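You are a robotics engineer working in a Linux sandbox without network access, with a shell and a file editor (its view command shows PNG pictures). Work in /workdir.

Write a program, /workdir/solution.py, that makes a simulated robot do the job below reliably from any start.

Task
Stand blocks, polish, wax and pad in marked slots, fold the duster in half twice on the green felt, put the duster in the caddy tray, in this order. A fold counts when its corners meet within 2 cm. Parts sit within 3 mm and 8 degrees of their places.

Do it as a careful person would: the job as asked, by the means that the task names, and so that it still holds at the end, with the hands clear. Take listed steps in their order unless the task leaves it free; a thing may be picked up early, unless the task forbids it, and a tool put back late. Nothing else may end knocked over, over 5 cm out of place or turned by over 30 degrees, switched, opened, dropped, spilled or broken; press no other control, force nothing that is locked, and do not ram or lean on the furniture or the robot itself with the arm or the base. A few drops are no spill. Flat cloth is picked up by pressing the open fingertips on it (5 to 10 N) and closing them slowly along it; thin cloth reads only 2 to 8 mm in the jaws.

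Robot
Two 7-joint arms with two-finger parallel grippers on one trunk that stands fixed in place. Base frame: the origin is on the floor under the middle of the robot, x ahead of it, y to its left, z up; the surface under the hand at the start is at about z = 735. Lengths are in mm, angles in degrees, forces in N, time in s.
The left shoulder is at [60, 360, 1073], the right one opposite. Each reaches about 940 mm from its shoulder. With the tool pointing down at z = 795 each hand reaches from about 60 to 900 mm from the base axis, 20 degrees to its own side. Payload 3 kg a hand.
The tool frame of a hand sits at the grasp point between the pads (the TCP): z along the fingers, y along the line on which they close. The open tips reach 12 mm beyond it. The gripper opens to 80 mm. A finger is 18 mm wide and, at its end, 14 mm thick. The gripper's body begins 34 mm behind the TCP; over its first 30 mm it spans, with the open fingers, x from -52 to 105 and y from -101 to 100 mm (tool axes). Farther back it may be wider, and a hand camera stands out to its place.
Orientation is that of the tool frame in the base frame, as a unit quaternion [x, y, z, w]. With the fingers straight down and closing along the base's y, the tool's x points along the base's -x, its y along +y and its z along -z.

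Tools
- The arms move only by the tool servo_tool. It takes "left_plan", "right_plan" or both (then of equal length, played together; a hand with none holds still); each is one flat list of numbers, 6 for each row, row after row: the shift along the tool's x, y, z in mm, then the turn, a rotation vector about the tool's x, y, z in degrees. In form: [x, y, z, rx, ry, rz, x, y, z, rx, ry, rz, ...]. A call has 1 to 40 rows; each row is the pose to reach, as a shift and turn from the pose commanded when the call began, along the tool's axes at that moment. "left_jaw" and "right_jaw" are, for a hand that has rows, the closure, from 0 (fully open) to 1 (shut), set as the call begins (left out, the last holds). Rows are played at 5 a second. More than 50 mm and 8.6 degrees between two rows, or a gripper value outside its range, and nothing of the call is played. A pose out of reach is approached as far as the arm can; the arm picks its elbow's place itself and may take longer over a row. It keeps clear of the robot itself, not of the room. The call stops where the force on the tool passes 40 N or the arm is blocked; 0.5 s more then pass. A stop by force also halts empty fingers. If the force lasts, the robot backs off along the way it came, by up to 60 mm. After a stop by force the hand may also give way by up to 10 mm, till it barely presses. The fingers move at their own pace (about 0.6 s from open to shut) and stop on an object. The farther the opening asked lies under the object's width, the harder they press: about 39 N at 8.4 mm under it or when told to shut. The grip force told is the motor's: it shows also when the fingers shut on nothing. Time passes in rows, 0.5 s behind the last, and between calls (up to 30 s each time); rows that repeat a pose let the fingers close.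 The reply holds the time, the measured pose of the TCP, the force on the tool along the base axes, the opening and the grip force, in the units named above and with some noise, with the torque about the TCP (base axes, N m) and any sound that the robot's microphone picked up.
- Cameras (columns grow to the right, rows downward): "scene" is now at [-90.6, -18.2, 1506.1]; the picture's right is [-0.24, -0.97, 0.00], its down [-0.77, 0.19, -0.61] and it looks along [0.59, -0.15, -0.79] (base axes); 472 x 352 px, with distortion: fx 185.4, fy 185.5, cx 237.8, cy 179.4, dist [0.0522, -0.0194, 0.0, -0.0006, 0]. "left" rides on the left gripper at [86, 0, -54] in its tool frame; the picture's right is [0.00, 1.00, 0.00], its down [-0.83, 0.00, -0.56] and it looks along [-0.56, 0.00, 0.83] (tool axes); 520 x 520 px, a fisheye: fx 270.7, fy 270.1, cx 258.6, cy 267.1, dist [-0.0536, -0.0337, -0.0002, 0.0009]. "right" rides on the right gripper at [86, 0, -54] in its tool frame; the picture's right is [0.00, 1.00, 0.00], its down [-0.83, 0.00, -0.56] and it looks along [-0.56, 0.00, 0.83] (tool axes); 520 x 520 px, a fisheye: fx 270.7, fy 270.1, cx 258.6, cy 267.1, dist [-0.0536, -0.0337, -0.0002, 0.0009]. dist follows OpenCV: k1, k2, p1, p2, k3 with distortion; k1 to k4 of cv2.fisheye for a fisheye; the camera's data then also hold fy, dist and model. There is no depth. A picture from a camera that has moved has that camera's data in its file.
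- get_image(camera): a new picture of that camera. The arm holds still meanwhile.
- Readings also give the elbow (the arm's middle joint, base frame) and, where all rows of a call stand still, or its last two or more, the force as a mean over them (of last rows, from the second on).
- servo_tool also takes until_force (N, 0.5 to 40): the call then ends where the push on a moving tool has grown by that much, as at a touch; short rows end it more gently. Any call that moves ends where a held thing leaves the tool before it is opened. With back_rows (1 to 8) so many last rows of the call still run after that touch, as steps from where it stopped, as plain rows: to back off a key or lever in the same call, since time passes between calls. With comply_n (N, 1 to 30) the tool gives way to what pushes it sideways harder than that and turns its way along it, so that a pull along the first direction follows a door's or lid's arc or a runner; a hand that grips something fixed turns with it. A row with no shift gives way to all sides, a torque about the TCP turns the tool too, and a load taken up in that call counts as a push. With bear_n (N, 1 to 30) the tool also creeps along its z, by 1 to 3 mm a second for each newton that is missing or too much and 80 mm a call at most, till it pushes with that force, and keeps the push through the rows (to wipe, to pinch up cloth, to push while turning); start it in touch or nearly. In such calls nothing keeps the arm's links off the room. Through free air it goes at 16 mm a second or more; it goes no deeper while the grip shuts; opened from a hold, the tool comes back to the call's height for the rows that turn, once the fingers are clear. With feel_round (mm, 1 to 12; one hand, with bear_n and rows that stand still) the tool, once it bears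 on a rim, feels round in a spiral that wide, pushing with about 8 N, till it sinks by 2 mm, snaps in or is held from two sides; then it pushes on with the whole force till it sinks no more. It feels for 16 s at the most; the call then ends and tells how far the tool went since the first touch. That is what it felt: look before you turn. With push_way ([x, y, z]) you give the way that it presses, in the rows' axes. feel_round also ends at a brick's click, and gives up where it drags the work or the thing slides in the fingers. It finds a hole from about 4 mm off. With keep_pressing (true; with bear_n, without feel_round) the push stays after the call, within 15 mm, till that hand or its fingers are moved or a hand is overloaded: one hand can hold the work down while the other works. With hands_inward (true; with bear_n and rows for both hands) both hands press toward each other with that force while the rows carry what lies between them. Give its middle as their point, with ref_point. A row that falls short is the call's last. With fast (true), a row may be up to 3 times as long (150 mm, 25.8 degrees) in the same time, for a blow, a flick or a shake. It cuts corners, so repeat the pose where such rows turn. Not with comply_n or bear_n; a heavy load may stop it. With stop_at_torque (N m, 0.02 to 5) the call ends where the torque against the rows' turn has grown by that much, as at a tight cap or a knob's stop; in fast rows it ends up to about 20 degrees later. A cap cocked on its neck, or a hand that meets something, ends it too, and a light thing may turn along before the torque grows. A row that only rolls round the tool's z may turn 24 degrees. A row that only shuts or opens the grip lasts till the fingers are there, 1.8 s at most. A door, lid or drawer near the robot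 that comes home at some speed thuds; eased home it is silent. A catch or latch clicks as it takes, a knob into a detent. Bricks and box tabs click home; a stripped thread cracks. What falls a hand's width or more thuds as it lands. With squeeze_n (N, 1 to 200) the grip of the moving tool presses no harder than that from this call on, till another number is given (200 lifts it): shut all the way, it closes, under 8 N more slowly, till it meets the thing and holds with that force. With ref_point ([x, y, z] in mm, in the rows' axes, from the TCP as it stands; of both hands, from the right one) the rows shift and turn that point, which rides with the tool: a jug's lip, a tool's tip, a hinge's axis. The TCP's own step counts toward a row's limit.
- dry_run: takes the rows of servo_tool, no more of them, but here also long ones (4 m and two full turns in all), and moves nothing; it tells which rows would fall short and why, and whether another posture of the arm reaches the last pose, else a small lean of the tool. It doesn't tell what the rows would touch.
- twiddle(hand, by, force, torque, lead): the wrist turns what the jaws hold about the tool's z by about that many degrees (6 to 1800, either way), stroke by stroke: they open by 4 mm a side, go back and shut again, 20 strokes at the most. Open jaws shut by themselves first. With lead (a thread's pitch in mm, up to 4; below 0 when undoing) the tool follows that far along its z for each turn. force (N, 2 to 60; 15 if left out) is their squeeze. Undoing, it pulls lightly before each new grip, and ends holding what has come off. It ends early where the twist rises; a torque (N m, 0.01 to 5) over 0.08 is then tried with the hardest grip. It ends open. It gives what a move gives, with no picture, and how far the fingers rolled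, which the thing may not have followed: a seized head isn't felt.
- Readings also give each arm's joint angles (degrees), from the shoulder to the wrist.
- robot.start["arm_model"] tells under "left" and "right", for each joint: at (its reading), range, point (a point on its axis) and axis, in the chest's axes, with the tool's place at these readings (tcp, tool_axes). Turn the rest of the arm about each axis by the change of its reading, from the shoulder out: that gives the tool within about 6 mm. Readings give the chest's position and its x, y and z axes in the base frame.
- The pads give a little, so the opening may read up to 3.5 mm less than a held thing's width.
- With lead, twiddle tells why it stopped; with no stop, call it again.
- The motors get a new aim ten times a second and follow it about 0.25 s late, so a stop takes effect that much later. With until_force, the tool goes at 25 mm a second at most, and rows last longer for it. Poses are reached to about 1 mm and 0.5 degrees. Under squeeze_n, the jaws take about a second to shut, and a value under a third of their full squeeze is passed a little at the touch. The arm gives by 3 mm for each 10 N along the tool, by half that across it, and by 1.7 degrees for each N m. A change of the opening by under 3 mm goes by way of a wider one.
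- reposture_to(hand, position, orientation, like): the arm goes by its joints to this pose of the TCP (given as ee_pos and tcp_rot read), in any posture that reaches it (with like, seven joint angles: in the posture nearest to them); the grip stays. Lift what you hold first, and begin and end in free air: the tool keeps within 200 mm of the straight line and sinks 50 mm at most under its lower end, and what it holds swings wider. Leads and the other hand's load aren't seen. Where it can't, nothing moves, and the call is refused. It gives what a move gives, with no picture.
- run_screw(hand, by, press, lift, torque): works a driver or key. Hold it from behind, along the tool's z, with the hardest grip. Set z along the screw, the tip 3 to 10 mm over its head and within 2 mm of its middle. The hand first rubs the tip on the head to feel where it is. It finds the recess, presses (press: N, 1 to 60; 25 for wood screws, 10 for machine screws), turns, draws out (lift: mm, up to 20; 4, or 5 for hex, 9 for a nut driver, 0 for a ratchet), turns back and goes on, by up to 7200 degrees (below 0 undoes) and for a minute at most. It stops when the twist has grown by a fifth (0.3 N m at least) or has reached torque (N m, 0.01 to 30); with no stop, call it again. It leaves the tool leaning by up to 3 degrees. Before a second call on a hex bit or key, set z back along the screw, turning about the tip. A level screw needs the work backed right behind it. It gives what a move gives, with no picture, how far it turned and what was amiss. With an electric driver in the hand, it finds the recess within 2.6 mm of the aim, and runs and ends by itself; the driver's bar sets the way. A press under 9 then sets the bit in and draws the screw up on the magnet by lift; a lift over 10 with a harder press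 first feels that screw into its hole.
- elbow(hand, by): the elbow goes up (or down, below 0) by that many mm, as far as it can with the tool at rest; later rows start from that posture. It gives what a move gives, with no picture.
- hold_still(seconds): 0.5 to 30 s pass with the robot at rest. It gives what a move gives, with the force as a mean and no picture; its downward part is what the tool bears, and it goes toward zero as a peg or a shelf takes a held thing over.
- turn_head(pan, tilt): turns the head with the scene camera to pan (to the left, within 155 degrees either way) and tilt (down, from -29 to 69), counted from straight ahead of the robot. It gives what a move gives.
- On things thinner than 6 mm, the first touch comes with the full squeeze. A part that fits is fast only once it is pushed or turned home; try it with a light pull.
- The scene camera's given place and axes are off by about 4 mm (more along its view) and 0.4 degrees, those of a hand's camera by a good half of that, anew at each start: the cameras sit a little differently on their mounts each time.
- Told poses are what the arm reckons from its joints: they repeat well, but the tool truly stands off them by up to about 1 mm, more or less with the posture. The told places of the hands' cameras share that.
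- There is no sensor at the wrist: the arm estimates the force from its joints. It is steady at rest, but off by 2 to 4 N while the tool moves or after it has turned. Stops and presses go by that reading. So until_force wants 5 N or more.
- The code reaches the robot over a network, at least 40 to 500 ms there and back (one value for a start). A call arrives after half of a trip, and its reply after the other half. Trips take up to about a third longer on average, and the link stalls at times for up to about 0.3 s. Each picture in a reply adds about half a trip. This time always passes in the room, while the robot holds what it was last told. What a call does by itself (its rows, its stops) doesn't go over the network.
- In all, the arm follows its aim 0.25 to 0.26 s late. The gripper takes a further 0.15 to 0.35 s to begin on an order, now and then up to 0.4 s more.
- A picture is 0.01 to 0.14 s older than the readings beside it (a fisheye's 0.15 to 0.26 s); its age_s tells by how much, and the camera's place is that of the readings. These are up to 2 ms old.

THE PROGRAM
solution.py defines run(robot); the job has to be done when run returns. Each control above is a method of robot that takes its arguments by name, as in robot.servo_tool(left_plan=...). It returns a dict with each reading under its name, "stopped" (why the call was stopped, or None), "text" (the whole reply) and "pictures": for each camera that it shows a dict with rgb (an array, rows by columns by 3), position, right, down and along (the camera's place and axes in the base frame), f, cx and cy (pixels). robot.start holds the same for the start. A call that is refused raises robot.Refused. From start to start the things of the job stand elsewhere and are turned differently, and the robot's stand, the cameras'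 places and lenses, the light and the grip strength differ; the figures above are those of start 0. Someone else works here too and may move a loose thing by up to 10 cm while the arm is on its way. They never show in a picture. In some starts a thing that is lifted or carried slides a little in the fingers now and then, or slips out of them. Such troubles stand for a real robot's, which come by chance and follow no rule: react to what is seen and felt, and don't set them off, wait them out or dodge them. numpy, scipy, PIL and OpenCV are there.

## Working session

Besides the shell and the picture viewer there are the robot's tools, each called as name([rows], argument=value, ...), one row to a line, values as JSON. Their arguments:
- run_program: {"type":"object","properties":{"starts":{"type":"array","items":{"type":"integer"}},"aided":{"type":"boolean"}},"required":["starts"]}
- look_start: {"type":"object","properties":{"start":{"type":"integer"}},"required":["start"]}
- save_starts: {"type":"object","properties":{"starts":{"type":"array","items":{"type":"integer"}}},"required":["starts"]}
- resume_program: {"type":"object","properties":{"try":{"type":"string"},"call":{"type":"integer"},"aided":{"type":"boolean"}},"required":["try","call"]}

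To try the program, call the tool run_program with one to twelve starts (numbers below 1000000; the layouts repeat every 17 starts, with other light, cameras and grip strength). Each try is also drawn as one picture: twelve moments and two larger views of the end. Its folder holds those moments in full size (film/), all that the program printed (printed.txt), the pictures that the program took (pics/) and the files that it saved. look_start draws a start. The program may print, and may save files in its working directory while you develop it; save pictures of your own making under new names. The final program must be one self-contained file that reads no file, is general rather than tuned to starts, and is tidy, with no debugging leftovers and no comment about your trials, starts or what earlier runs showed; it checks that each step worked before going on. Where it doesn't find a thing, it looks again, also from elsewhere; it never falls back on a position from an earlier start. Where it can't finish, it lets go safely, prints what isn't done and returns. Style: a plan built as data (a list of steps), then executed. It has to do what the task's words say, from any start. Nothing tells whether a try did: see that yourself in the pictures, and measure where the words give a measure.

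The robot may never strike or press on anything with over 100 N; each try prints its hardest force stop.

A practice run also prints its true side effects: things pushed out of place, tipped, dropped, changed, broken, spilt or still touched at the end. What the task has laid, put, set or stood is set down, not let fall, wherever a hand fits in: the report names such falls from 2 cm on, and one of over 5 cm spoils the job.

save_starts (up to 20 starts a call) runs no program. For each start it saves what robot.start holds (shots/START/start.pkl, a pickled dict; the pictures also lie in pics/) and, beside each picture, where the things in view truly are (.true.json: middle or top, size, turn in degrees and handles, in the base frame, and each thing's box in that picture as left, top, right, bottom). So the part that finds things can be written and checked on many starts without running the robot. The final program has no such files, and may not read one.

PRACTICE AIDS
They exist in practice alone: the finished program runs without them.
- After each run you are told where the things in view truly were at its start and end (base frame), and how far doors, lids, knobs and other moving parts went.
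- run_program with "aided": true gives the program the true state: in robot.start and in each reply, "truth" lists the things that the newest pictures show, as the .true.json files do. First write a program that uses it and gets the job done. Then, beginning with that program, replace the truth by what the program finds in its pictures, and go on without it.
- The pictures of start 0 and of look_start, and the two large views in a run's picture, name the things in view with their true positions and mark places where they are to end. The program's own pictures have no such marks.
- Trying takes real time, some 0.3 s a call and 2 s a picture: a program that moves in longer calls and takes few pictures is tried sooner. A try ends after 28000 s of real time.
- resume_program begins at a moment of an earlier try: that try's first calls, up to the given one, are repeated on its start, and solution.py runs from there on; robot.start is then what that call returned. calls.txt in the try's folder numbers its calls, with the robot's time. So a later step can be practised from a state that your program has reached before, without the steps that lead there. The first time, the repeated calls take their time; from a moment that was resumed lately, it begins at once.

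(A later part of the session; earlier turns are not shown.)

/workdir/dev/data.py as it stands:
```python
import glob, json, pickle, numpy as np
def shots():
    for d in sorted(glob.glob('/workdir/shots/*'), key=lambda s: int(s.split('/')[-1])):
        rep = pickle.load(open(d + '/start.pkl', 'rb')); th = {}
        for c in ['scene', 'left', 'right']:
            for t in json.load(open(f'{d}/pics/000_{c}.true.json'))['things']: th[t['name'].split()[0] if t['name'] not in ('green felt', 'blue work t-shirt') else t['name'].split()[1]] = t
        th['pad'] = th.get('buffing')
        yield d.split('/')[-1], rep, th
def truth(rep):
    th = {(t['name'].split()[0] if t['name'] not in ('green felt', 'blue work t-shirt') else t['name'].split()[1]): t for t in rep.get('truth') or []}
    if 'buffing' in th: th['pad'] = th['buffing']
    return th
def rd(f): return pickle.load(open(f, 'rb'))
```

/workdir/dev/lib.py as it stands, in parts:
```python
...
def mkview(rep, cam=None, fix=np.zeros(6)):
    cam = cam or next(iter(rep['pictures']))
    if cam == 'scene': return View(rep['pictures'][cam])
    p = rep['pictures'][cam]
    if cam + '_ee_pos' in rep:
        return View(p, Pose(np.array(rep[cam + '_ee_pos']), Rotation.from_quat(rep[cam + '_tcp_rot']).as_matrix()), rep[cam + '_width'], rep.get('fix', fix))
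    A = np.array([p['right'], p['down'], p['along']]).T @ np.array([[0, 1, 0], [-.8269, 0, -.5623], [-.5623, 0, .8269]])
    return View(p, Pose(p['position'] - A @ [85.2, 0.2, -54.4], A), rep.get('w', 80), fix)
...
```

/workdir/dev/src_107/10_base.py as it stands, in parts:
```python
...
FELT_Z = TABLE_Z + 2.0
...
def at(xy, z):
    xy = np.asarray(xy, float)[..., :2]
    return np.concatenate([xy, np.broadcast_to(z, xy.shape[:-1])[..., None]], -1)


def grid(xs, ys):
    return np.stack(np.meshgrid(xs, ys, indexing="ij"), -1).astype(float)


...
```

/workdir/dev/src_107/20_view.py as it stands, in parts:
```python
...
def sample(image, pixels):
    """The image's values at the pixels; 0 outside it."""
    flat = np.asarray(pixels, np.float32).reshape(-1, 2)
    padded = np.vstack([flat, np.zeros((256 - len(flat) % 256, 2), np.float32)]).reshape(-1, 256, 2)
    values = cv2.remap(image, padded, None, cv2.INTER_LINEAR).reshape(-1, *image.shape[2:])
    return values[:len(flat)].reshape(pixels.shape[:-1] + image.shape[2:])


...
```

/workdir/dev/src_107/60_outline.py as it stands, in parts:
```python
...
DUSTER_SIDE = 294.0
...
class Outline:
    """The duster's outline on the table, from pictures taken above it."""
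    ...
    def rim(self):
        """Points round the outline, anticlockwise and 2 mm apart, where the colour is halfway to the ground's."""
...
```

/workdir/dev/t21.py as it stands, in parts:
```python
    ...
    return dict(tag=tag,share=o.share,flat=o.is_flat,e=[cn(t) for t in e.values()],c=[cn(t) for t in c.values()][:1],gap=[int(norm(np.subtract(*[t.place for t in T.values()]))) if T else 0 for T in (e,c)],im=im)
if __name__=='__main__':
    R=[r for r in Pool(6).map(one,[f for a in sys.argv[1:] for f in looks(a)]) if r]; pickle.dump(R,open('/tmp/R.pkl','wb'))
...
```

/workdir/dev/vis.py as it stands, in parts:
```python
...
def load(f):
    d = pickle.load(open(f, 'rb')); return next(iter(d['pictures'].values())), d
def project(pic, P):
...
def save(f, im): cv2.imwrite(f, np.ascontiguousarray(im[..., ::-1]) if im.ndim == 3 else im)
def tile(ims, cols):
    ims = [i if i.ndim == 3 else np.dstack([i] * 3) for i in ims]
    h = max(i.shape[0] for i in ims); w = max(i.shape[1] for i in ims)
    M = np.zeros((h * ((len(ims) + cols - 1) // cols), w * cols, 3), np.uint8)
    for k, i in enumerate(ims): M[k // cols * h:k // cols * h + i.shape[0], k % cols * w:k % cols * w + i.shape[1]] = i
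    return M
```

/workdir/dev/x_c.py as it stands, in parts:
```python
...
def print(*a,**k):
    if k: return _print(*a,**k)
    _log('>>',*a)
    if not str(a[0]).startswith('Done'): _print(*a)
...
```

```bash
cd /workdir; cat dev/src/62_cloth_hands.py; for s in 107 108 112; do echo == $s; cat runs/107_start$s/printed.txt | head -50; done
```

```text
# ---------------------------------------------------------------- holding cloth

def hand_pair(middle, z, gap, axis=-90.0, lean=0.0):
    """Both tools back to back on a line that runs from the left one towards axis, their jaws closing across it.

    They lean about that line, the fingers away from the robot.
    """
    line_frame = Pose(at(middle[:2], z), spin(axis) @ turn((lean, 0.0, 0.0)))
    return {hand: line_frame @ tool_pose((-SIDE[hand] * gap / 2, 0, 0), 90 - 90 * SIDE[hand]) for hand in HANDS}


class ClothHands:
    """Takes hold of cloth, moves it and lets it go. Tools are given as a pose for each hand that takes part."""
    OPENING = 44.0
    # The stages of a scoop: how far the outer fingertip is past the fold, its height, the opening and the hand's lean.
    SCOOP = ((-5, 1, 72, 7), (5, 1, 62, 8), (9, 5.5, 48, 18), (13, 11, 36, 26), (17, 16, 24, 32), (22, 20, 14, 32),
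             (26, 21, 5, 32))
    # Ways of laying cloth down, as shares of the way and of the height. The arc keeps cloth of a known length taut.
    SLOPE = ((0, 1.04), (0.2, 0.88), (1, 0))
    ARC = ((0, 1.02), (0.38, 0.92), (0.7, 0.69), (0.91, 0.38), (1, 0))

    def __init__(self, arms, bench):
        self.arms, self.bench = arms, bench

    def holds(self, hand, thickest=16.0):
        return 1.1 < self.arms.opening(hand) < thickest

    def holders(self):
        return [hand for hand in HANDS if self.holds(hand)]

    def span(self):
        """The middle between the hands, how far they are apart and the heading from the left to the right one."""
        left, right = (self.arms.pose(hand).place for hand in HANDS)
        return (left + right) / 2, norm((right - left)[:2]), heading(right - left)

    def hovering(self, tool, gap):
        """The tool's pose with the fingertips that far over the ground."""
        tips = tool(at(grid((-9, 9), (-36, 0, 36)), TIP))
        return tool.shifted((gap + (self.bench.ground(tips) - tips)[..., 2].max()) * UP)

    def has_room(self, hand, tool):
        """Whether the hand can pinch there: clear of other things, and not by its shoulder, where it is too stiff."""
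        tool = self.hovering(tool, 4.0)
        return (norm((tool.place - SHOULDER[hand])[:2]) > 455 and self.bench.fits(hand, tool, self.OPENING)
                and hand_clearance(tool, self.OPENING, self.bench.others()) > 12.0)

    def keep_apart(self, tools):
        """Whether the hands and their wrists stay clear of each other, counting in one that holds the cloth."""
        tools = {hand: self.arms.pose(hand).at_height(0.0) for hand in self.holders()} | tools
        if len(tools) < 2:
            return True
        wrists = [tool.place + 88.0 * unit(at(SHOULDER[hand], 0.0) - tool.place) for hand, tool in tools.items()]
        return (all(norm(wrist - tool.place) > 152.0 for wrist, tool in zip(wrists[::-1], tools.values()))
                and hand_clearance(tools["left"], self.OPENING, tools["right"](hand_points(self.OPENING))) > 35.0)

    def reach(self, tools, gap, opening=OPENING):
        """Brings open hands over their places, each from its own side, and down to gap. Tells if they got there."""
        arms = self.arms
        apart = np.subtract(*(tools.get(hand, arms.pose(hand)).place[:2] for hand in HANDS))
        aside = at(unit(apart), 0.0) * max(270.0 - norm(apart), 0.0) / len(tools)
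        above = {hand: tool.at_height(TRAVEL_Z) for hand, tool in tools.items()}
        if not arms.travel({hand: tool.shifted(SIDE[hand] * aside) for hand, tool in above.items()}, opening):
            return False
        arms.follow({hand: line(arms.pose(hand), above[hand]) + line(above[hand], self.hovering(tool, gap + 24), 25.0)
                     + [self.hovering(tool, gap + extra) for extra in (12, 4, 0, 0)]
                     for hand, tool in tools.items()}, squeeze_n=200)
        return all(arms.is_at(hand, self.hovering(tool, gap)) for hand, tool in tools.items())

    def shut(self, hands):
        self.arms.grip(hands, 5.0)
        self.arms.grip(hands, 0.0, 4)
        return all(map(self.holds, hands))

    def pinch(self, tools):
        """Presses the open fingertips on flat cloth and closes them bit by bit. Tells whether all hands hold it."""
        arms = self.arms
        if not self.reach(tools, 5.0):
            return False
        misread = max(-np.dot(arms.readings[f"{hand}_contact_force"], tool.axes[:, 2]) for hand, tool in tools.items())
        trying = tools
        for press, widths in ((6.0, (36, 29, 22)), (8.0, (36, 29, 22, 15)), (9.0, (36, 29, 22, 15, 8))):
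            if trying is not tools:
                arms.move(trying)
                arms.grip(trying, self.OPENING)
            grip = partial(arms.grip, trying, bear_n=press + float(np.clip(misread, 0.0, 4.0)))
            if grip(None, 5) or any(map(grip, widths)):
                return False
            arms.move({hand: arms.pose(hand).shifted(5.0 * UP) for hand in trying})
            self.shut(trying)
            trying = {hand: self.hovering(tools[hand], 8.0) for hand in trying if not self.holds(hand, 5.0)}
            if not trying:
                break
        return all(map(self.holds, tools))

    def bend_back(self, hand, tip, inward, gap=4.0):
        """Strokes a curled tip flat, gap over the ground, and pinches it up a little, which bends it the other way."""
        easy = easy_yaw(hand, at(tip, 0.0))
        yaw = easy + wrap(heading(inward) + 90 - easy, 180)
        start, end = (tool_pose(at(tip + inset * inward, 0.0), yaw) for inset in (78, 22))
        if self.has_room(hand, end) and self.reach({hand: start}, gap, 30.0):
            stopped = self.arms.move({hand: self.hovering(end, gap)}, 6.0)
            for width, rows in ((None, 5), (24, 1), (18, 1)):
                stopped = stopped or self.arms.grip([hand], width, rows, bear_n=5.0)
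            self.arms.move({hand: self.arms.pose(hand).shifted(30 * UP)}, 10.0)

    def scoop(self, hand, fold):
        """Takes a fold that runs along the x of that frame, the cloth towards its y. Tells whether the jaws hold it.

        The outer finger turns the fold up while the hand leans over it, so that the inner one drags no layer.
        """
        arms = self.arms
        stages = [(fold @ tool_pose((0, inward, height)) @ Pose(np.zeros(3), turn((-lean, 0, 0)))
                   @ Pose(np.array([0, opening / 2, -TIP]), np.eye(3)), opening)
                  for inward, height, opening, lean in self.SCOOP]
        start, widest = stages[0]
        if not (all(self.bench.fits(hand, tool.shifted(5 * UP), opening) for tool, opening in stages)
                and arms.travel({hand: start.shifted(120 * UP)}, widest)):
            return False
        arms.move({hand: start.shifted(20 * UP)}, 25.0, squeeze_n=200)
        for tool, opening in stages:
            arms.move({hand: tool}, 7.0, opening)
        if not self.shut([hand]):
            arms.move({hand: arms.pose(hand).shifted(30 * UP)})
        return self.holds(hand)

    def carry(self, tools, step=15.0):
        """Moves hands that hold the cloth. Tells whether they all got there with it."""
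        for _ in range(4):
            stopped = self.arms.move(tools, step)
            if not stopped or not all(map(self.holds, tools)):
                break
        return not stopped and all(map(self.holds, tools))

    def carry_along(self, hand, route):
        return all(self.carry({hand: tool}, 14.0) for tool in route)

    def tauten(self):
        """Draws the hands apart till the cloth pulls on them, and eases off. Gives how far apart they are then."""
        middle, _, axis = self.span()
        self.arms.move(hand_pair(middle, middle[2], DUSTER_SIDE, axis), 2.5, until_force=5.0)
        gap = self.span()[1] - 5.0
        self.arms.move(hand_pair(middle, middle[2], gap, axis))
        return gap

    def lay(self, tools_at, drop, course, drag=0.0):
        """Lays cloth that hangs down by drop and drags it on. tools_at(distance, z) gives the poses that far along."""
        stages = [(share * (drop + 35), max(height * drop, 19.0)) for share, height in course]
        return all(self.carry(tools_at(distance, FELT_Z + height), 13.0)
                   for distance, height in stages + [(drop + 35 + drag, 19.0)] * (drag > 0))

    def release(self, hands, onward=(0.0, 0.0)):
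        """Opens the jaws and lifts them out with a stroke onward, which tips over what they held."""
        arms = self.arms
        arms.grip(hands, max(20.0, *map(arms.opening, hands)), 3)
        aside = {hand: arms.pose(hand).shifted(at(onward, 19.0)) for hand in hands}
        arms.follow({hand: line(arms.pose(hand), tool, 8.0)
                     + line(tool, tool.at_height(max(tool.place[2], TRAVEL_Z)), 25.0) for hand, tool in aside.items()})
== 107
Done: find the felt and the caddy.
Done: stand the sanding blocks in their slots.
Done: stand the polish in its slot.
Done: stand the wax in its slot.
Done: stand the pad in its slot.
Done: spread the duster on the felt.
Done: fold the duster in half.
The right arm keeps its posture: it found no way there; nothing moved
Failed to fold the duster in half again: the corners of the second fold do not meet.
Done: spread the duster on the felt.
Done: fold the duster in half.
Failed to fold the duster in half again: the corners of the second fold do not meet.
Failed to spread the duster on the felt: the duster would not lie flat.
Failed to spread the duster on the felt: the duster would not lie flat.
Failed to spread the duster on the felt: the duster would not lie flat.
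Failed to spread the duster on the felt: the duster would not lie flat.
Failed to spread the duster on the felt: the duster would not lie flat.
Not done: spread the duster on the felt.
Not done: fold the duster in half.
Not done: fold the duster in half again.
Not done: put the duster in the tray.
== 108
Done: find the felt and the caddy.
Done: stand the sanding blocks in their slots.
Done: stand the polish in its slot.
Done: stand the wax in its slot.
Done: stand the pad in its slot.
Done: spread the duster on the felt.
Done: fold the duster in half.
Done: fold the duster in half again.
Done: put the duster in the tray.
== 112
Done: find the felt and the caddy.
Done: stand the sanding blocks in their slots.
Done: stand the polish in its slot.
Done: stand the wax in its slot.
Done: stand the pad in its slot.
Done: spread the duster on the felt.
Done: fold the duster in half.
Failed to fold the duster in half again: the corners of the second fold do not meet.
Failed to spread the duster on the felt: the duster would not lie flat.
Failed to spread the duster on the felt: the duster would not lie flat.
Failed to spread the duster on the felt: the duster would not lie flat.
Failed to spread the duster on the felt: the duster would not lie flat.
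Failed to spread the duster on the felt: the duster would not lie flat.
Failed to spread the duster on the felt: the duster would not lie flat.
Not done: spread the duster on the felt.
Not done: fold the duster in half.
Not done: fold the duster in half again.
Not done: put the duster in the tray.
```

```bash
cd /workdir; cat dev/src/60_outline.py dev/src/90_plan.py; cat dev/lib.py; ls runs/107_start107/pics | wc -l; ls runs/107_start107/pics | head -8; head -c 1500 runs/107_start107/calls.txt; cat runs/107_start107/pics/$(ls runs/107_start107/pics | grep json | tail -1)
```

```text
# ---------------------------------------------------------------- seeing the duster

DUSTER_SIDE = 294.0


def fit_line(points):
    """A point and the direction, from the first towards the last, of the line that most of the points lie on."""
    weights = np.ones(len(points))
    for scale in (12.0, 6.0, 3.0, 2.0, 2.0):
        middle = np.average(points, 0, weights)
        along = np.linalg.svd((points - middle) * np.sqrt(weights)[:, None], full_matrices=False)[2][0]
        weights = 1 / (1 + ((points - middle) @ across(along) / scale) ** 2) ** 2
    return middle, along * np.sign(along @ (points[-1] - points[0]))


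def crossing(first, second):
    (start, along), (other, other_along) = first, second
    return start + along * ((other - start) @ across(other_along)) / (along @ across(other_along) + 1e-9)


@dataclass
class Corner:
    tip: np.ndarray
    apex: np.ndarray  # where its edges would meet
    inward: np.ndarray
    angle: float
    sharpness: float  # 1 where two straight edges meet in a point

    @property
    def likeness(self):
        """How much it looks like one of the cloth's own corners, from 0 to 1."""
        return self.sharpness * ramp(abs(self.angle - 90), 40, 6)

    def edge(self, side):
        """The way of the edge that leaves it anticlockwise (side 1) or clockwise (side -1)."""
        return way(heading(self.inward) - side * self.angle / 2)


class Outline:
    """The duster's outline on the table, from pictures taken above it."""
    CELL = 2.0

    def __init__(self, views, spots, hidden_by=()):
        self.origin = spots[0, 0, :2]
        yellow, warmth = np.full((2, *spots.shape[:2]), np.inf)
        for view in views:
            pixels = view.project(spots)
            unseen = np.where(sample(view.clear_of(hidden_by), pixels) > 0.9, 0.0, np.inf)
            yellow = np.minimum(yellow, sample(view.colour("yellow"), pixels) + unseen)
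            warmth = np.minimum(warmth, sample(view.rgb @ np.float32((1, 0, -1)), pixels) + unseen)
        seen = np.isfinite(yellow)
        self.shade = sample(views[-1].tones[..., 0], views[-1].project(spots))
        self.warmth = np.where(seen, warmth, 0.0).astype(np.float32)
        patches, _ = ndimage.label(ndimage.binary_opening(seen & (yellow > 0.5)))
        self.mask = ndimage.binary_fill_holes(patches == 1 + np.bincount(patches.ravel(), minlength=2)[1:].argmax())
        self.points = spots[self.mask][:, :2]
        self.share = len(self.points) * (self.CELL / DUSTER_SIDE) ** 2
        self.is_whole = self.share > 0.1 and (ndimage.binary_dilation(self.mask, iterations=2) & ~seen).sum() < 25

    @cached_property
    def rim(self):
        """Points round the outline, anticlockwise and 2 mm apart, where the colour is halfway to the ground's."""
        def evened(ring):
            ring = ndimage.gaussian_filter1d(ring, 1.0, axis=0, mode="wrap")
            along = np.r_[0.0, np.cumsum(norm(np.diff(ring, axis=0)))]
            return np.column_stack([np.interp(np.arange(0, along[-1], 2.0), along, values) for values in ring.T])

        contours, _ = cv2.findContours(self.mask.astype(np.uint8), cv2.RETR_EXTERNAL, cv2.CHAIN_APPROX_NONE)
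        rim = evened(self.origin + contours[0][:, 0, ::-1] * self.CELL)
        inward = across(unit(np.roll(rim, -3, 0) - np.roll(rim, 3, 0)))
        cuts = self.read(self.warmth, rim[:, None] + np.arange(-5.5, 6.0)[:, None] * inward[:, None])
        ground, cloth = cuts[:, :1], cuts[:, -1:]
        shifts = np.where(cloth[:, 0] > ground[:, 0] + 20, 6.0 - ramp(cuts, ground, cloth + 1e-3).sum(1), 0.0)
        return evened(rim + shifts[:, None] * inward)

    def read(self, plan, points):
        return sample(plan, ((np.asarray(points)[..., :2] - self.origin) / self.CELL)[..., ::-1])

    @cached_property
    def depths(self):
        inside, outside = (ndimage.distance_transform_edt(mask) for mask in (self.mask, ~self.mask))
        return ((inside - outside) * self.CELL).astype(np.float32)

    def depth(self, points):
        """How far inside the outline the points lie; below 0 outside it."""
        return self.read(self.depths, points)

    @cached_property
    def creases(self):
        """How sharply the shade changes at each spot of the cloth, from 0 to 1."""
        steepness = ndimage.gaussian_gradient_magnitude(self.shade, 0.8) / self.CELL
        return (ramp(steepness, 0.004, 0.03) * (self.depths > 6)).astype(np.float32)

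    def footing(self, tool):
        """How far inside the outline the open fingers stand, up to 10 mm."""
        return min(*self.depth(tool([(0, y, 0) for y in range(-35, 36, 5)])), 10.0)

    def roughness(self, tool):
        """How creased the cloth is under the open fingers, from 0 to 1."""
        return self.read(self.creases, tool(at(grid(np.arange(-15, 16, 5), np.arange(-35, 36, 5)), 0.0))).mean()

    def corner_at(self, index):
        edges = [fit_line(np.take(self.rim, index + side * np.arange(4, 24), 0, mode="wrap")) for side in (1, -1)]
        (_, ahead), (_, behind) = edges
        angle, point = (heading(behind) - heading(ahead)) % 360, crossing(*edges)
        blunt = norm(point - self.rim[index]) * np.sin(np.radians(angle / 2))
        tip = point if blunt < 4.0 else self.rim[index]
        return Corner(tip, point, way(heading(ahead) + angle / 2), angle, ramp(blunt, 11, 3))

    @cached_property
    def corners(self):
        def angles(reach):
            ahead, behind = (np.roll(self.rim, side * reach, 0) - self.rim for side in (-1, 1))
            return np.degrees(np.arctan2((across(ahead) * behind).sum(1), (ahead * behind).sum(1))) % 360

        if self.share < 0.05:
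            return []
        blunt = (angles(7) + angles(20)) / 2
        tips = (blunt == ndimage.minimum_filter1d(blunt, 25, mode="wrap")) & (blunt < 148)
        return [self.corner_at(index) for index in np.flatnonzero(tips | (blunt == blunt.min()))]

    def quad(self, facing):
        """The four corners that span the largest area, anticlockwise from the side that looks most towards facing."""
        def area(corners):
            tips = np.array([corner.tip for corner in corners])
            return (across(tips) * np.roll(tips, -1, 0)).sum()

        corners = max(itertools.combinations_with_replacement(self.corners, 4), key=area)
        first = max(range(4), key=lambda i: across(unit(corners[i].tip - corners[i - 3].tip)) @ way(facing))
        return corners[first:] + corners[:first]

    def on_rim(self, point):
        """The point, moved square to the outline till it lies on it."""
        nearest = norm(self.rim - point).argmin()
        middle, along = fit_line(np.take(self.rim, nearest + np.arange(-14, 15), 0, mode="wrap"))
        return middle + along * ((point - middle) @ along)

    def rim_from(self, corner, side):
        """The rim's points from the corner on, anticlockwise (side 1) or clockwise (side -1)."""
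        return np.roll(self.rim, -norm(self.rim - corner.tip).argmin(), 0)[::int(side)]

    def edge_from(self, corner, side):
        """The rim's points from the corner on, as far as it runs straight."""
        rim = self.rim_from(corner, side)[:150]
        bows = np.triu(abs((rim - corner.tip) @ across(unit(rim - corner.tip)).T)).max(0)
        return rim[:np.r_[bows > 8.0, True].argmax()][:-4]

    def cut_across(self, tip, inward):
        """The two points of the rim that lie 4 mm inward of the outermost one by that tip."""
        rim = self.rim[norm(self.rim - tip).argsort()[:60]]
        end = rim[rim @ inward < (rim @ inward).min() + 4.0]
        return end[(end @ across(inward)).argsort()[[0, -1]]]

    def is_straight(self, start, end, within=13.0):
        return abs(self.depth(np.linspace(start, end, 30))).max() < within

    def near_sides(self):
        """The left and the right corner of each side that may be a whole edge and that both arms can get at."""
        shortest = np.interp(self.share, (0.6, 0.7), (243, 264))  # pleats shorten it
        for left, right in itertools.permutations(self.corners, 2):
            side = right.tip - left.tip
            if (shortest < norm(side) < 315 and -162 < heading(side) < -20
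                    and min(left.edge(1) @ unit(side), -right.edge(-1) @ unit(side)) > 0.88
                    and self.depth(np.linspace(left.tip, right.tip, 30)).min() > -25):
                yield left, right

    @cached_property
    def near_edge(self):
        return self.quad(180)[:2]

    def rung(self, distance):
        """The points of the left and the right side that lie so far from the corners of the near edge."""
        ends = []
        for corner, onward in zip(self.near_edge, (-1, 1)):
            side = self.rim_from(corner, onward)
            point = side[(norm(side - corner.apex) > distance).argmax()]
            ends.append(corner.apex + unit(point - corner.apex) * distance)
        return np.array(ends)

    @property
    def is_flat(self):
        """Whether the cloth lies open, but for a narrow hem at its far edge."""
        left, right = self.near_edge
        widths = [norm(np.subtract(*self.rung(distance))) for distance in (35, 80, 145, 190, 225)]
        return (self.share > 0.74 and max(abs(left.angle - 90), abs(right.angle - 90)) < 22
                and self.is_straight(*np.linspace(left.apex, right.apex, 11)[[1, -2]])
                and min(widths) > DUSTER_SIDE - 14 and max(widths[:-1]) < DUSTER_SIDE + 14)

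    def is_rectangle(self, width, length, filled):
        """Whether the smallest rectangle round it has sides within these ranges and is filled by that share."""
        if self.share < 0.1:
            return False
        short, long = sorted(cv2.minAreaRect(self.rim.astype(np.float32))[1])
        return (width[0] < short < width[1] and length[0] < long < length[1]
                and self.share * DUSTER_SIDE ** 2 > filled * short * long)

    @property
    def is_halved(self):
        return self.is_rectangle((138, 155), (285, 309), 0.92)

    def is_quartered(self, slack=0.0):
        sides = (140 - slack, 158 + slack)
        return self.is_rectangle(sides, sides, 0.955 - slack / 250)

    def right_edge(self):
        """The middle of the right edge, and its heading away from the robot."""
        first, second = (corner.tip for corner in self.quad(-90)[:2])
        return self.on_rim((first + second) / 2), heading(second - first)
# ---------------------------------------------------------------- the plan

@dataclass
class Step:
    name: str
    action: Callable[[], None]  # checks its own result and raises StepFailed where that is amiss
    back: int = 0               # how many steps before it have to be done again after it has failed


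def build_plan(bench, stander, folder):
    return [
        Step("find the felt and the caddy", bench.find_furniture),
        Step("stand the sanding blocks in their slots", partial(stander.stand, BLOCKS)),
        *(Step(f"stand the {part.name} in its slot", partial(stander.stand, [part])) for part in (POLISH, WAX, PAD)),
        Step("spread the duster on the felt", folder.spread),
        Step("fold the duster in half", folder.fold_once, back=1),
        Step("fold the duster in half again", folder.fold_twice, back=2),
        Step("put the duster in the tray", folder.put_away, back=3),
    ]


def execute(plan, recover, retries=6):
    """Does the steps in their order, going back after a failure. Gives the steps that are left undone."""
    index = 0
    while index < len(plan) and retries >= 0:
        step = plan[index]
        try:
            step.action()
            print(f"Done: {step.name}.")
            index += 1
        except StepFailed as failure:
            print(f"Failed to {step.name}: {failure}.")
            recover()
            index, retries = index - step.back, retries - 1
    return plan[index:]


def run(robot):
    arms = Arms(robot)
    bench = Bench(arms)
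    folder = Folder(arms, bench)
    for step in execute(build_plan(bench, Stander(arms, bench), folder), folder.set_down):
        print(f"Not done: {step.name}.")
    arms.park(*HANDS)
import glob as _g
for _f in sorted(_g.glob('/workdir/dev/src/*.py')): exec(compile(open(_f).read(), _f, 'exec'))
from data import *
from vis import save, tile
np.set_printoptions(suppress=True, precision=2, linewidth=200)
def mkview(rep, cam=None, fix=np.zeros(6)):
    cam = cam or next(iter(rep['pictures']))
    if cam == 'scene': return View(rep['pictures'][cam])
    p = rep['pictures'][cam]
    if cam + '_ee_pos' in rep:
        return View(p, Pose(np.array(rep[cam + '_ee_pos']), Rotation.from_quat(rep[cam + '_tcp_rot']).as_matrix()), rep[cam + '_width'], rep.get('fix', fix))
    A = np.array([p['right'], p['down'], p['along']]).T @ np.array([[0, 1, 0], [-.8269, 0, -.5623], [-.5623, 0, .8269]])
    return View(p, Pose(p['position'] - A @ [85.2, 0.2, -54.4], A), rep.get('w', 80), fix)
def draw(view, pts, im=None, col=(255, 0, 255), k=2):
    im = cv2.resize(view.rgb, None, fx=k, fy=k, interpolation=cv2.INTER_CUBIC) if im is None else im
    for u, v in view.project(pts): cv2.circle(im, (int(round((u + .5) * k - .5)), int(round((v + .5) * k - .5))), 1, col, -1)
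    return im
def thumb(f,px=340,half=190,tag=None):
    r=rd(f); v=mkview(r); t=truth(r).get('duster') if r.get('truth') else None
    if 'view_from' in f:
        c=np.array(t['centre'][:2]) if t else v.eye.place[:2]+(20,0)
        g=np.linspace(half,-half,px); im=sample(v.rgb,v.project(at(c+grid(g,g),FELT_Z+3))).copy()
        for i,k in enumerate(t['own_corners'] if t else []):
            k=np.array(k); k=v.eye.place+(k-v.eye.place)*(FELT_Z+3-v.eye.place[2])/(k[2]-v.eye.place[2])
            q=((half-(k[:2]-c))/(2*half)*(px-1))[::-1].round().astype(int); cv2.circle(im,tuple(map(int,q)),2,(255,0,0),-1); cv2.putText(im,str(i),(int(q[0])+4,int(q[1])),0,.4,(255,0,0))
    elif '_see' in f: im=cv2.resize(v.rgb[250:450,160:360],(px,px),interpolation=cv2.INTER_CUBIC)
    elif 'scene' in f: im=cv2.resize(v.rgb[70:250,110:290],(px,px),interpolation=cv2.INTER_CUBIC)
    else: im=cv2.resize(v.rgb[100:500,100:500],(px,px),interpolation=cv2.INTER_AREA)
    cv2.putText(im,tag or f.split('/')[-1][1:4],(2,11),0,.42,(255,255,255)); return im
def outl(f):
    r=rd(f); v=mkview(r); t=truth(r).get('duster'); c=np.array(t['centre'][:2]) if t else v.eye.place[:2]
    z=745 if t and c[1]<-330 else FELT_Z+2
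    o=Outline([v],at(c+grid(np.arange(-300,300,2),np.arange(-300,300,2)),z))
    C=np.array(t['own_corners'],float) if t else None
    return o,C,t
def gaps(C): return sorted(int(round(norm(C[i]-C[j]))) for i in range(4) for j in range(i))
194
000_left.json
000_left.png
000_right.json
000_right.png
000_scene.json
000_scene.png
004_right.json
004_right.png
1 3.9 s servo_tool
2 6.2 s servo_tool
3 6.6 s get_image
4 10.4 s servo_tool
5 10.8 s get_image
6 16.0 s servo_tool
7 16.5 s get_image
8 20.9 s servo_tool
9 21.3 s get_image
10 23.7 s servo_tool
11 24.1 s get_image
12 27.4 s servo_tool
13 30.9 s servo_tool
14 31.3 s get_image
15 34.0 s servo_tool
16 34.4 s get_image
17 36.8 s servo_tool
18 37.2 s get_image
19 39.3 s servo_tool
20 39.7 s get_image
21 47.5 s servo_tool
22 48.0 s get_image
23 49.6 s servo_tool
24 53.9 s servo_tool
25 55.5 s servo_tool
26 63.1 s servo_tool
27 63.6 s get_image
28 65.5 s servo_tool
29 66.9 s servo_tool
30 68.4 s servo_tool
31 69.7 s servo_tool
32 73.4 s servo_tool
33 74.9 s servo_tool
34 76.3 s servo_tool
35 77.4 s servo_tool
36 79.4 s servo_tool
37 79.8 s get_image
38 83.2 s servo_tool
39 83.6 s get_image
40 85.2 s servo_tool
41 89.5 s servo_tool
42 91.3 s servo_tool
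43 97.1 s servo_tool
44 97.6 s get_image
45 99.5 s servo_tool
46 100.9 s servo_tool
47 102.2 s servo_tool
48 106.1 s servo_tool
49 107.7 s servo_tool
50 109.0 s servo_tool
51 110.6 s servo_tool
52 112.5 s servo_tool
53 112.9 s get_image
54 117.3 s servo_tool
55 117.8 s get_image
56 119.5 s servo_tool
57 124.2 s servo_tool
58 125.7 s servo_tool
59 134.8 s servo_tool
60 137.6 s servo_tool
61 138.0 s get_image
62 140.1 s servo_tool
63 141.4 s servo_tool
64 142.7 s servo_tool
65 144.1 s servo_tool
66 145.4 s servo_tool
67 149.3 s servo_tool
68 151.1 s servo_tool
69 152.4 s servo_tool
70 153.8 s servo_tool
71 155.7 s servo_tool
72 156.2 s g{"position": [443.2, -106.3, 1067.2], "right": [0.003, 1.0, 0.0013], "down": [0.9434, -0.0032, 0.3318], "along": [0.3318, 0.0003, -0.9434], "f": 270.7, "cx": 258.6, "cy": 267.1, "fy": 270.1, "dist": [-0.0536, -0.0337, -0.0002, 0.0009], "model": "fisheye", "age_s": 0.176}
```

```bash
cd /workdir/dev; cat > v107.py <<'E'
from lib import *
import json, sys, glob
from PIL import Image
def pv(f):
    p=json.load(open(f[:-4]+'.json')); p['rgb']=np.array(Image.open(f).convert('RGB'))
    for k in ('position','right','down','along'): p[k]=np.array(p[k])
    cam=f[:-4].split('_')[-1]
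    return mkview({'pictures':{cam:p}})
def ol(v,c=None):
    c=v.eye.place[:2] if c is None else c
    return Outline([v],at(c+grid(np.arange(-300,400,2),np.arange(-400,400,2)),FELT_Z+2))
def th(f,px=240,half=190):
    v=pv(f); o=ol(v); c=o.points.mean(0) if o.share>.03 else v.eye.place[:2]
    g=np.linspace(half,-half,px); im=sample(v.rgb,v.project(at(c+grid(g,g),FELT_Z+3))).copy()
    s=''
    if o.share>.1:
        a,b=sorted(cv2.minAreaRect(o.rim.astype(np.float32))[1]); s=f'{a:.0f}x{b:.0f} {o.share*DUSTER_SIDE**2/a/b:.3f}'
    cv2.putText(im,f.split('/')[-1][:5]+' '+s,(2,11),0,.42,(255,255,255)); cv2.putText(im,f'{c[0]:.0f},{c[1]:.0f} z{v.eye.place[2]-FELT_Z:.0f}',(2,px-4),0,.4,(255,255,255))
    return im,v,o
if __name__=='__main__':
    s=sys.argv[1]; fs=sorted(glob.glob(f'/workdir/runs/{s}/pics/*t.png'))
    ims=[]
    for f in fs:
        if int(f.split('/')[-1][:3])<int(sys.argv[2]): continue
        p=json.load(open(f[:-4]+'.json'))
        if p['position'][2]-FELT_Z<245: continue
        ims.append(th(f)[0])
    print(len(ims)); save(f'/tmp/v_{s}.png',tile(ims,7))
E
sed -n 1,30p vis.py; ls ../runs/107_start107/pics | grep png | tr '\n' ' '
```

```text
import numpy as np, cv2, pickle
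def load(f):
    d = pickle.load(open(f, 'rb')); return next(iter(d['pictures'].values())), d
def project(pic, P):
    P = np.asarray(P, float)
    d = (P - pic['position']) @ np.array([pic['right'], pic['down'], pic['along']]).T
    k = pic['dist']
    r = np.hypot(d[..., 0], d[..., 1]) + 1e-9
    if pic['model'] == 'fisheye':
        t = np.arctan2(r, d[..., 2]); t = np.minimum(t, 1.3)
        s = t * (1 + k[0] * t**2 + k[1] * t**4 + k[2] * t**6 + k[3] * t**8) / r
        x, y = d[..., 0] * s, d[..., 1] * s
    else:
        a, b = d[..., 0] / d[..., 2], d[..., 1] / d[..., 2]; q = a * a + b * b
        s = 1 + k[0] * q + k[1] * q * q + k[4] * q**3
        x = a * s + 2 * k[2] * a * b + k[3] * (q + 2 * a * a); y = b * s + k[2] * (q + 2 * b * b) + 2 * k[3] * a * b
    return np.stack([pic['f'] * x + pic['cx'], pic['fy'] * y + pic['cy']], -1)
def rect(pic, o, u, v, ur, vr, res, grid=None):
    U, V = np.meshgrid(np.arange(*ur, res), np.arange(*vr, res))
    P = np.array(o, float) + U[..., None] * np.array(u, float) + V[..., None] * np.array(v, float)
    uv = project(pic, P).astype(np.float32)
    im = cv2.remap(pic['rgb'], uv[..., 0], uv[..., 1], cv2.INTER_CUBIC)
    if grid:
        ov = im.copy()
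        for a in range(int(np.ceil(ur[0] / grid) * grid), int(ur[1]), grid):
            c = int(round((a - ur[0]) / res)); cv2.line(ov, (c, 0), (c, im.shape[0]), (0, 255, 255), 1)
        for a in range(int(np.ceil(vr[0] / grid) * grid), int(vr[1]), grid):
            c = int(round((a - vr[0]) / res)); cv2.line(ov, (0, c), (im.shape[1], c), (0, 255, 255), 1)
        im = cv2.addWeighted(im, .75, ov, .25, 0)
        for a in range(int(np.ceil(ur[0] / grid) * grid), int(ur[1]), grid):
000_left.png 000_right.png 000_scene.png 004_right.png 006_right.png 009_right.png 011_left.png 014_left.png 018_right.png 021_right.png 023_right.png 026_right.png 029_right.png 036_right.png 048_right.png 051_right.png 058_right.png 069_right.png 071_right.png 079_right.png 092_right.png 095_right.png 111_right.png 117_right.png 129_right.png 132_right.png 138_right.png 147_right.png 149_left.png 162_right.png 168_right.png 180_right.png 183_right.png 189_right.png 200_right.png 203_right.png 210_right.png 221_right.png 227_right.png 230_left.png 248_right.png 282_right.png 300_right.png 322_right.png 324_right.png 327_left.png 354_right.png 356_right.png 367_right.png 370_left.png 373_right.png 395_left.png 412_right.png 432_right.png 434_right.png 452_right.png 474_right.png 492_right.png 513_right.png 531_right.png 564_right.png 566_right.png 569_left.png 580_left.png 606_right.png 623_right.png 645_right.png 663_right.png 684_right.png 686_right.png 689_left.png 715_right.png 717_right.png 720_left.png 723_right.png 745_left.png 762_right.png 780_right.png 782_right.png 810_right.png 812_right.png 818_right.png 821_left.png 848_right.png 868_right.png 886_right.png 888_right.png 894_right.png 897_left.png 913_right.png 915_right.png 920_right.png 924_left.png 935_right.png 938_left.png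 954_right.png 956_right.png 
```

```bash
cd /workdir/dev; grep -n "def save\|def tile" -A6 vis.py; (python3 v107.py 107_start107 205 & python3 v107.py 107_start112 205 & python3 v107.py 107_start108 205; wait)
```

```text
35:def save(f, im): cv2.imwrite(f, np.ascontiguousarray(im[..., ::-1]) if im.ndim == 3 else im)
36:def tile(ims, cols):
37-    ims = [i if i.ndim == 3 else np.dstack([i] * 3) for i in ims]
38-    h = max(i.shape[0] for i in ims); w = max(i.shape[1] for i in ims)
39-    M = np.zeros((h * ((len(ims) + cols - 1) // cols), w * cols, 3), np.uint8)
40-    for k, i in enumerate(ims): M[k // cols * h:k // cols * h + i.shape[0], k % cols * w:k % cols * w + i.shape[1]] = i
41-    return M
15
40
47
```

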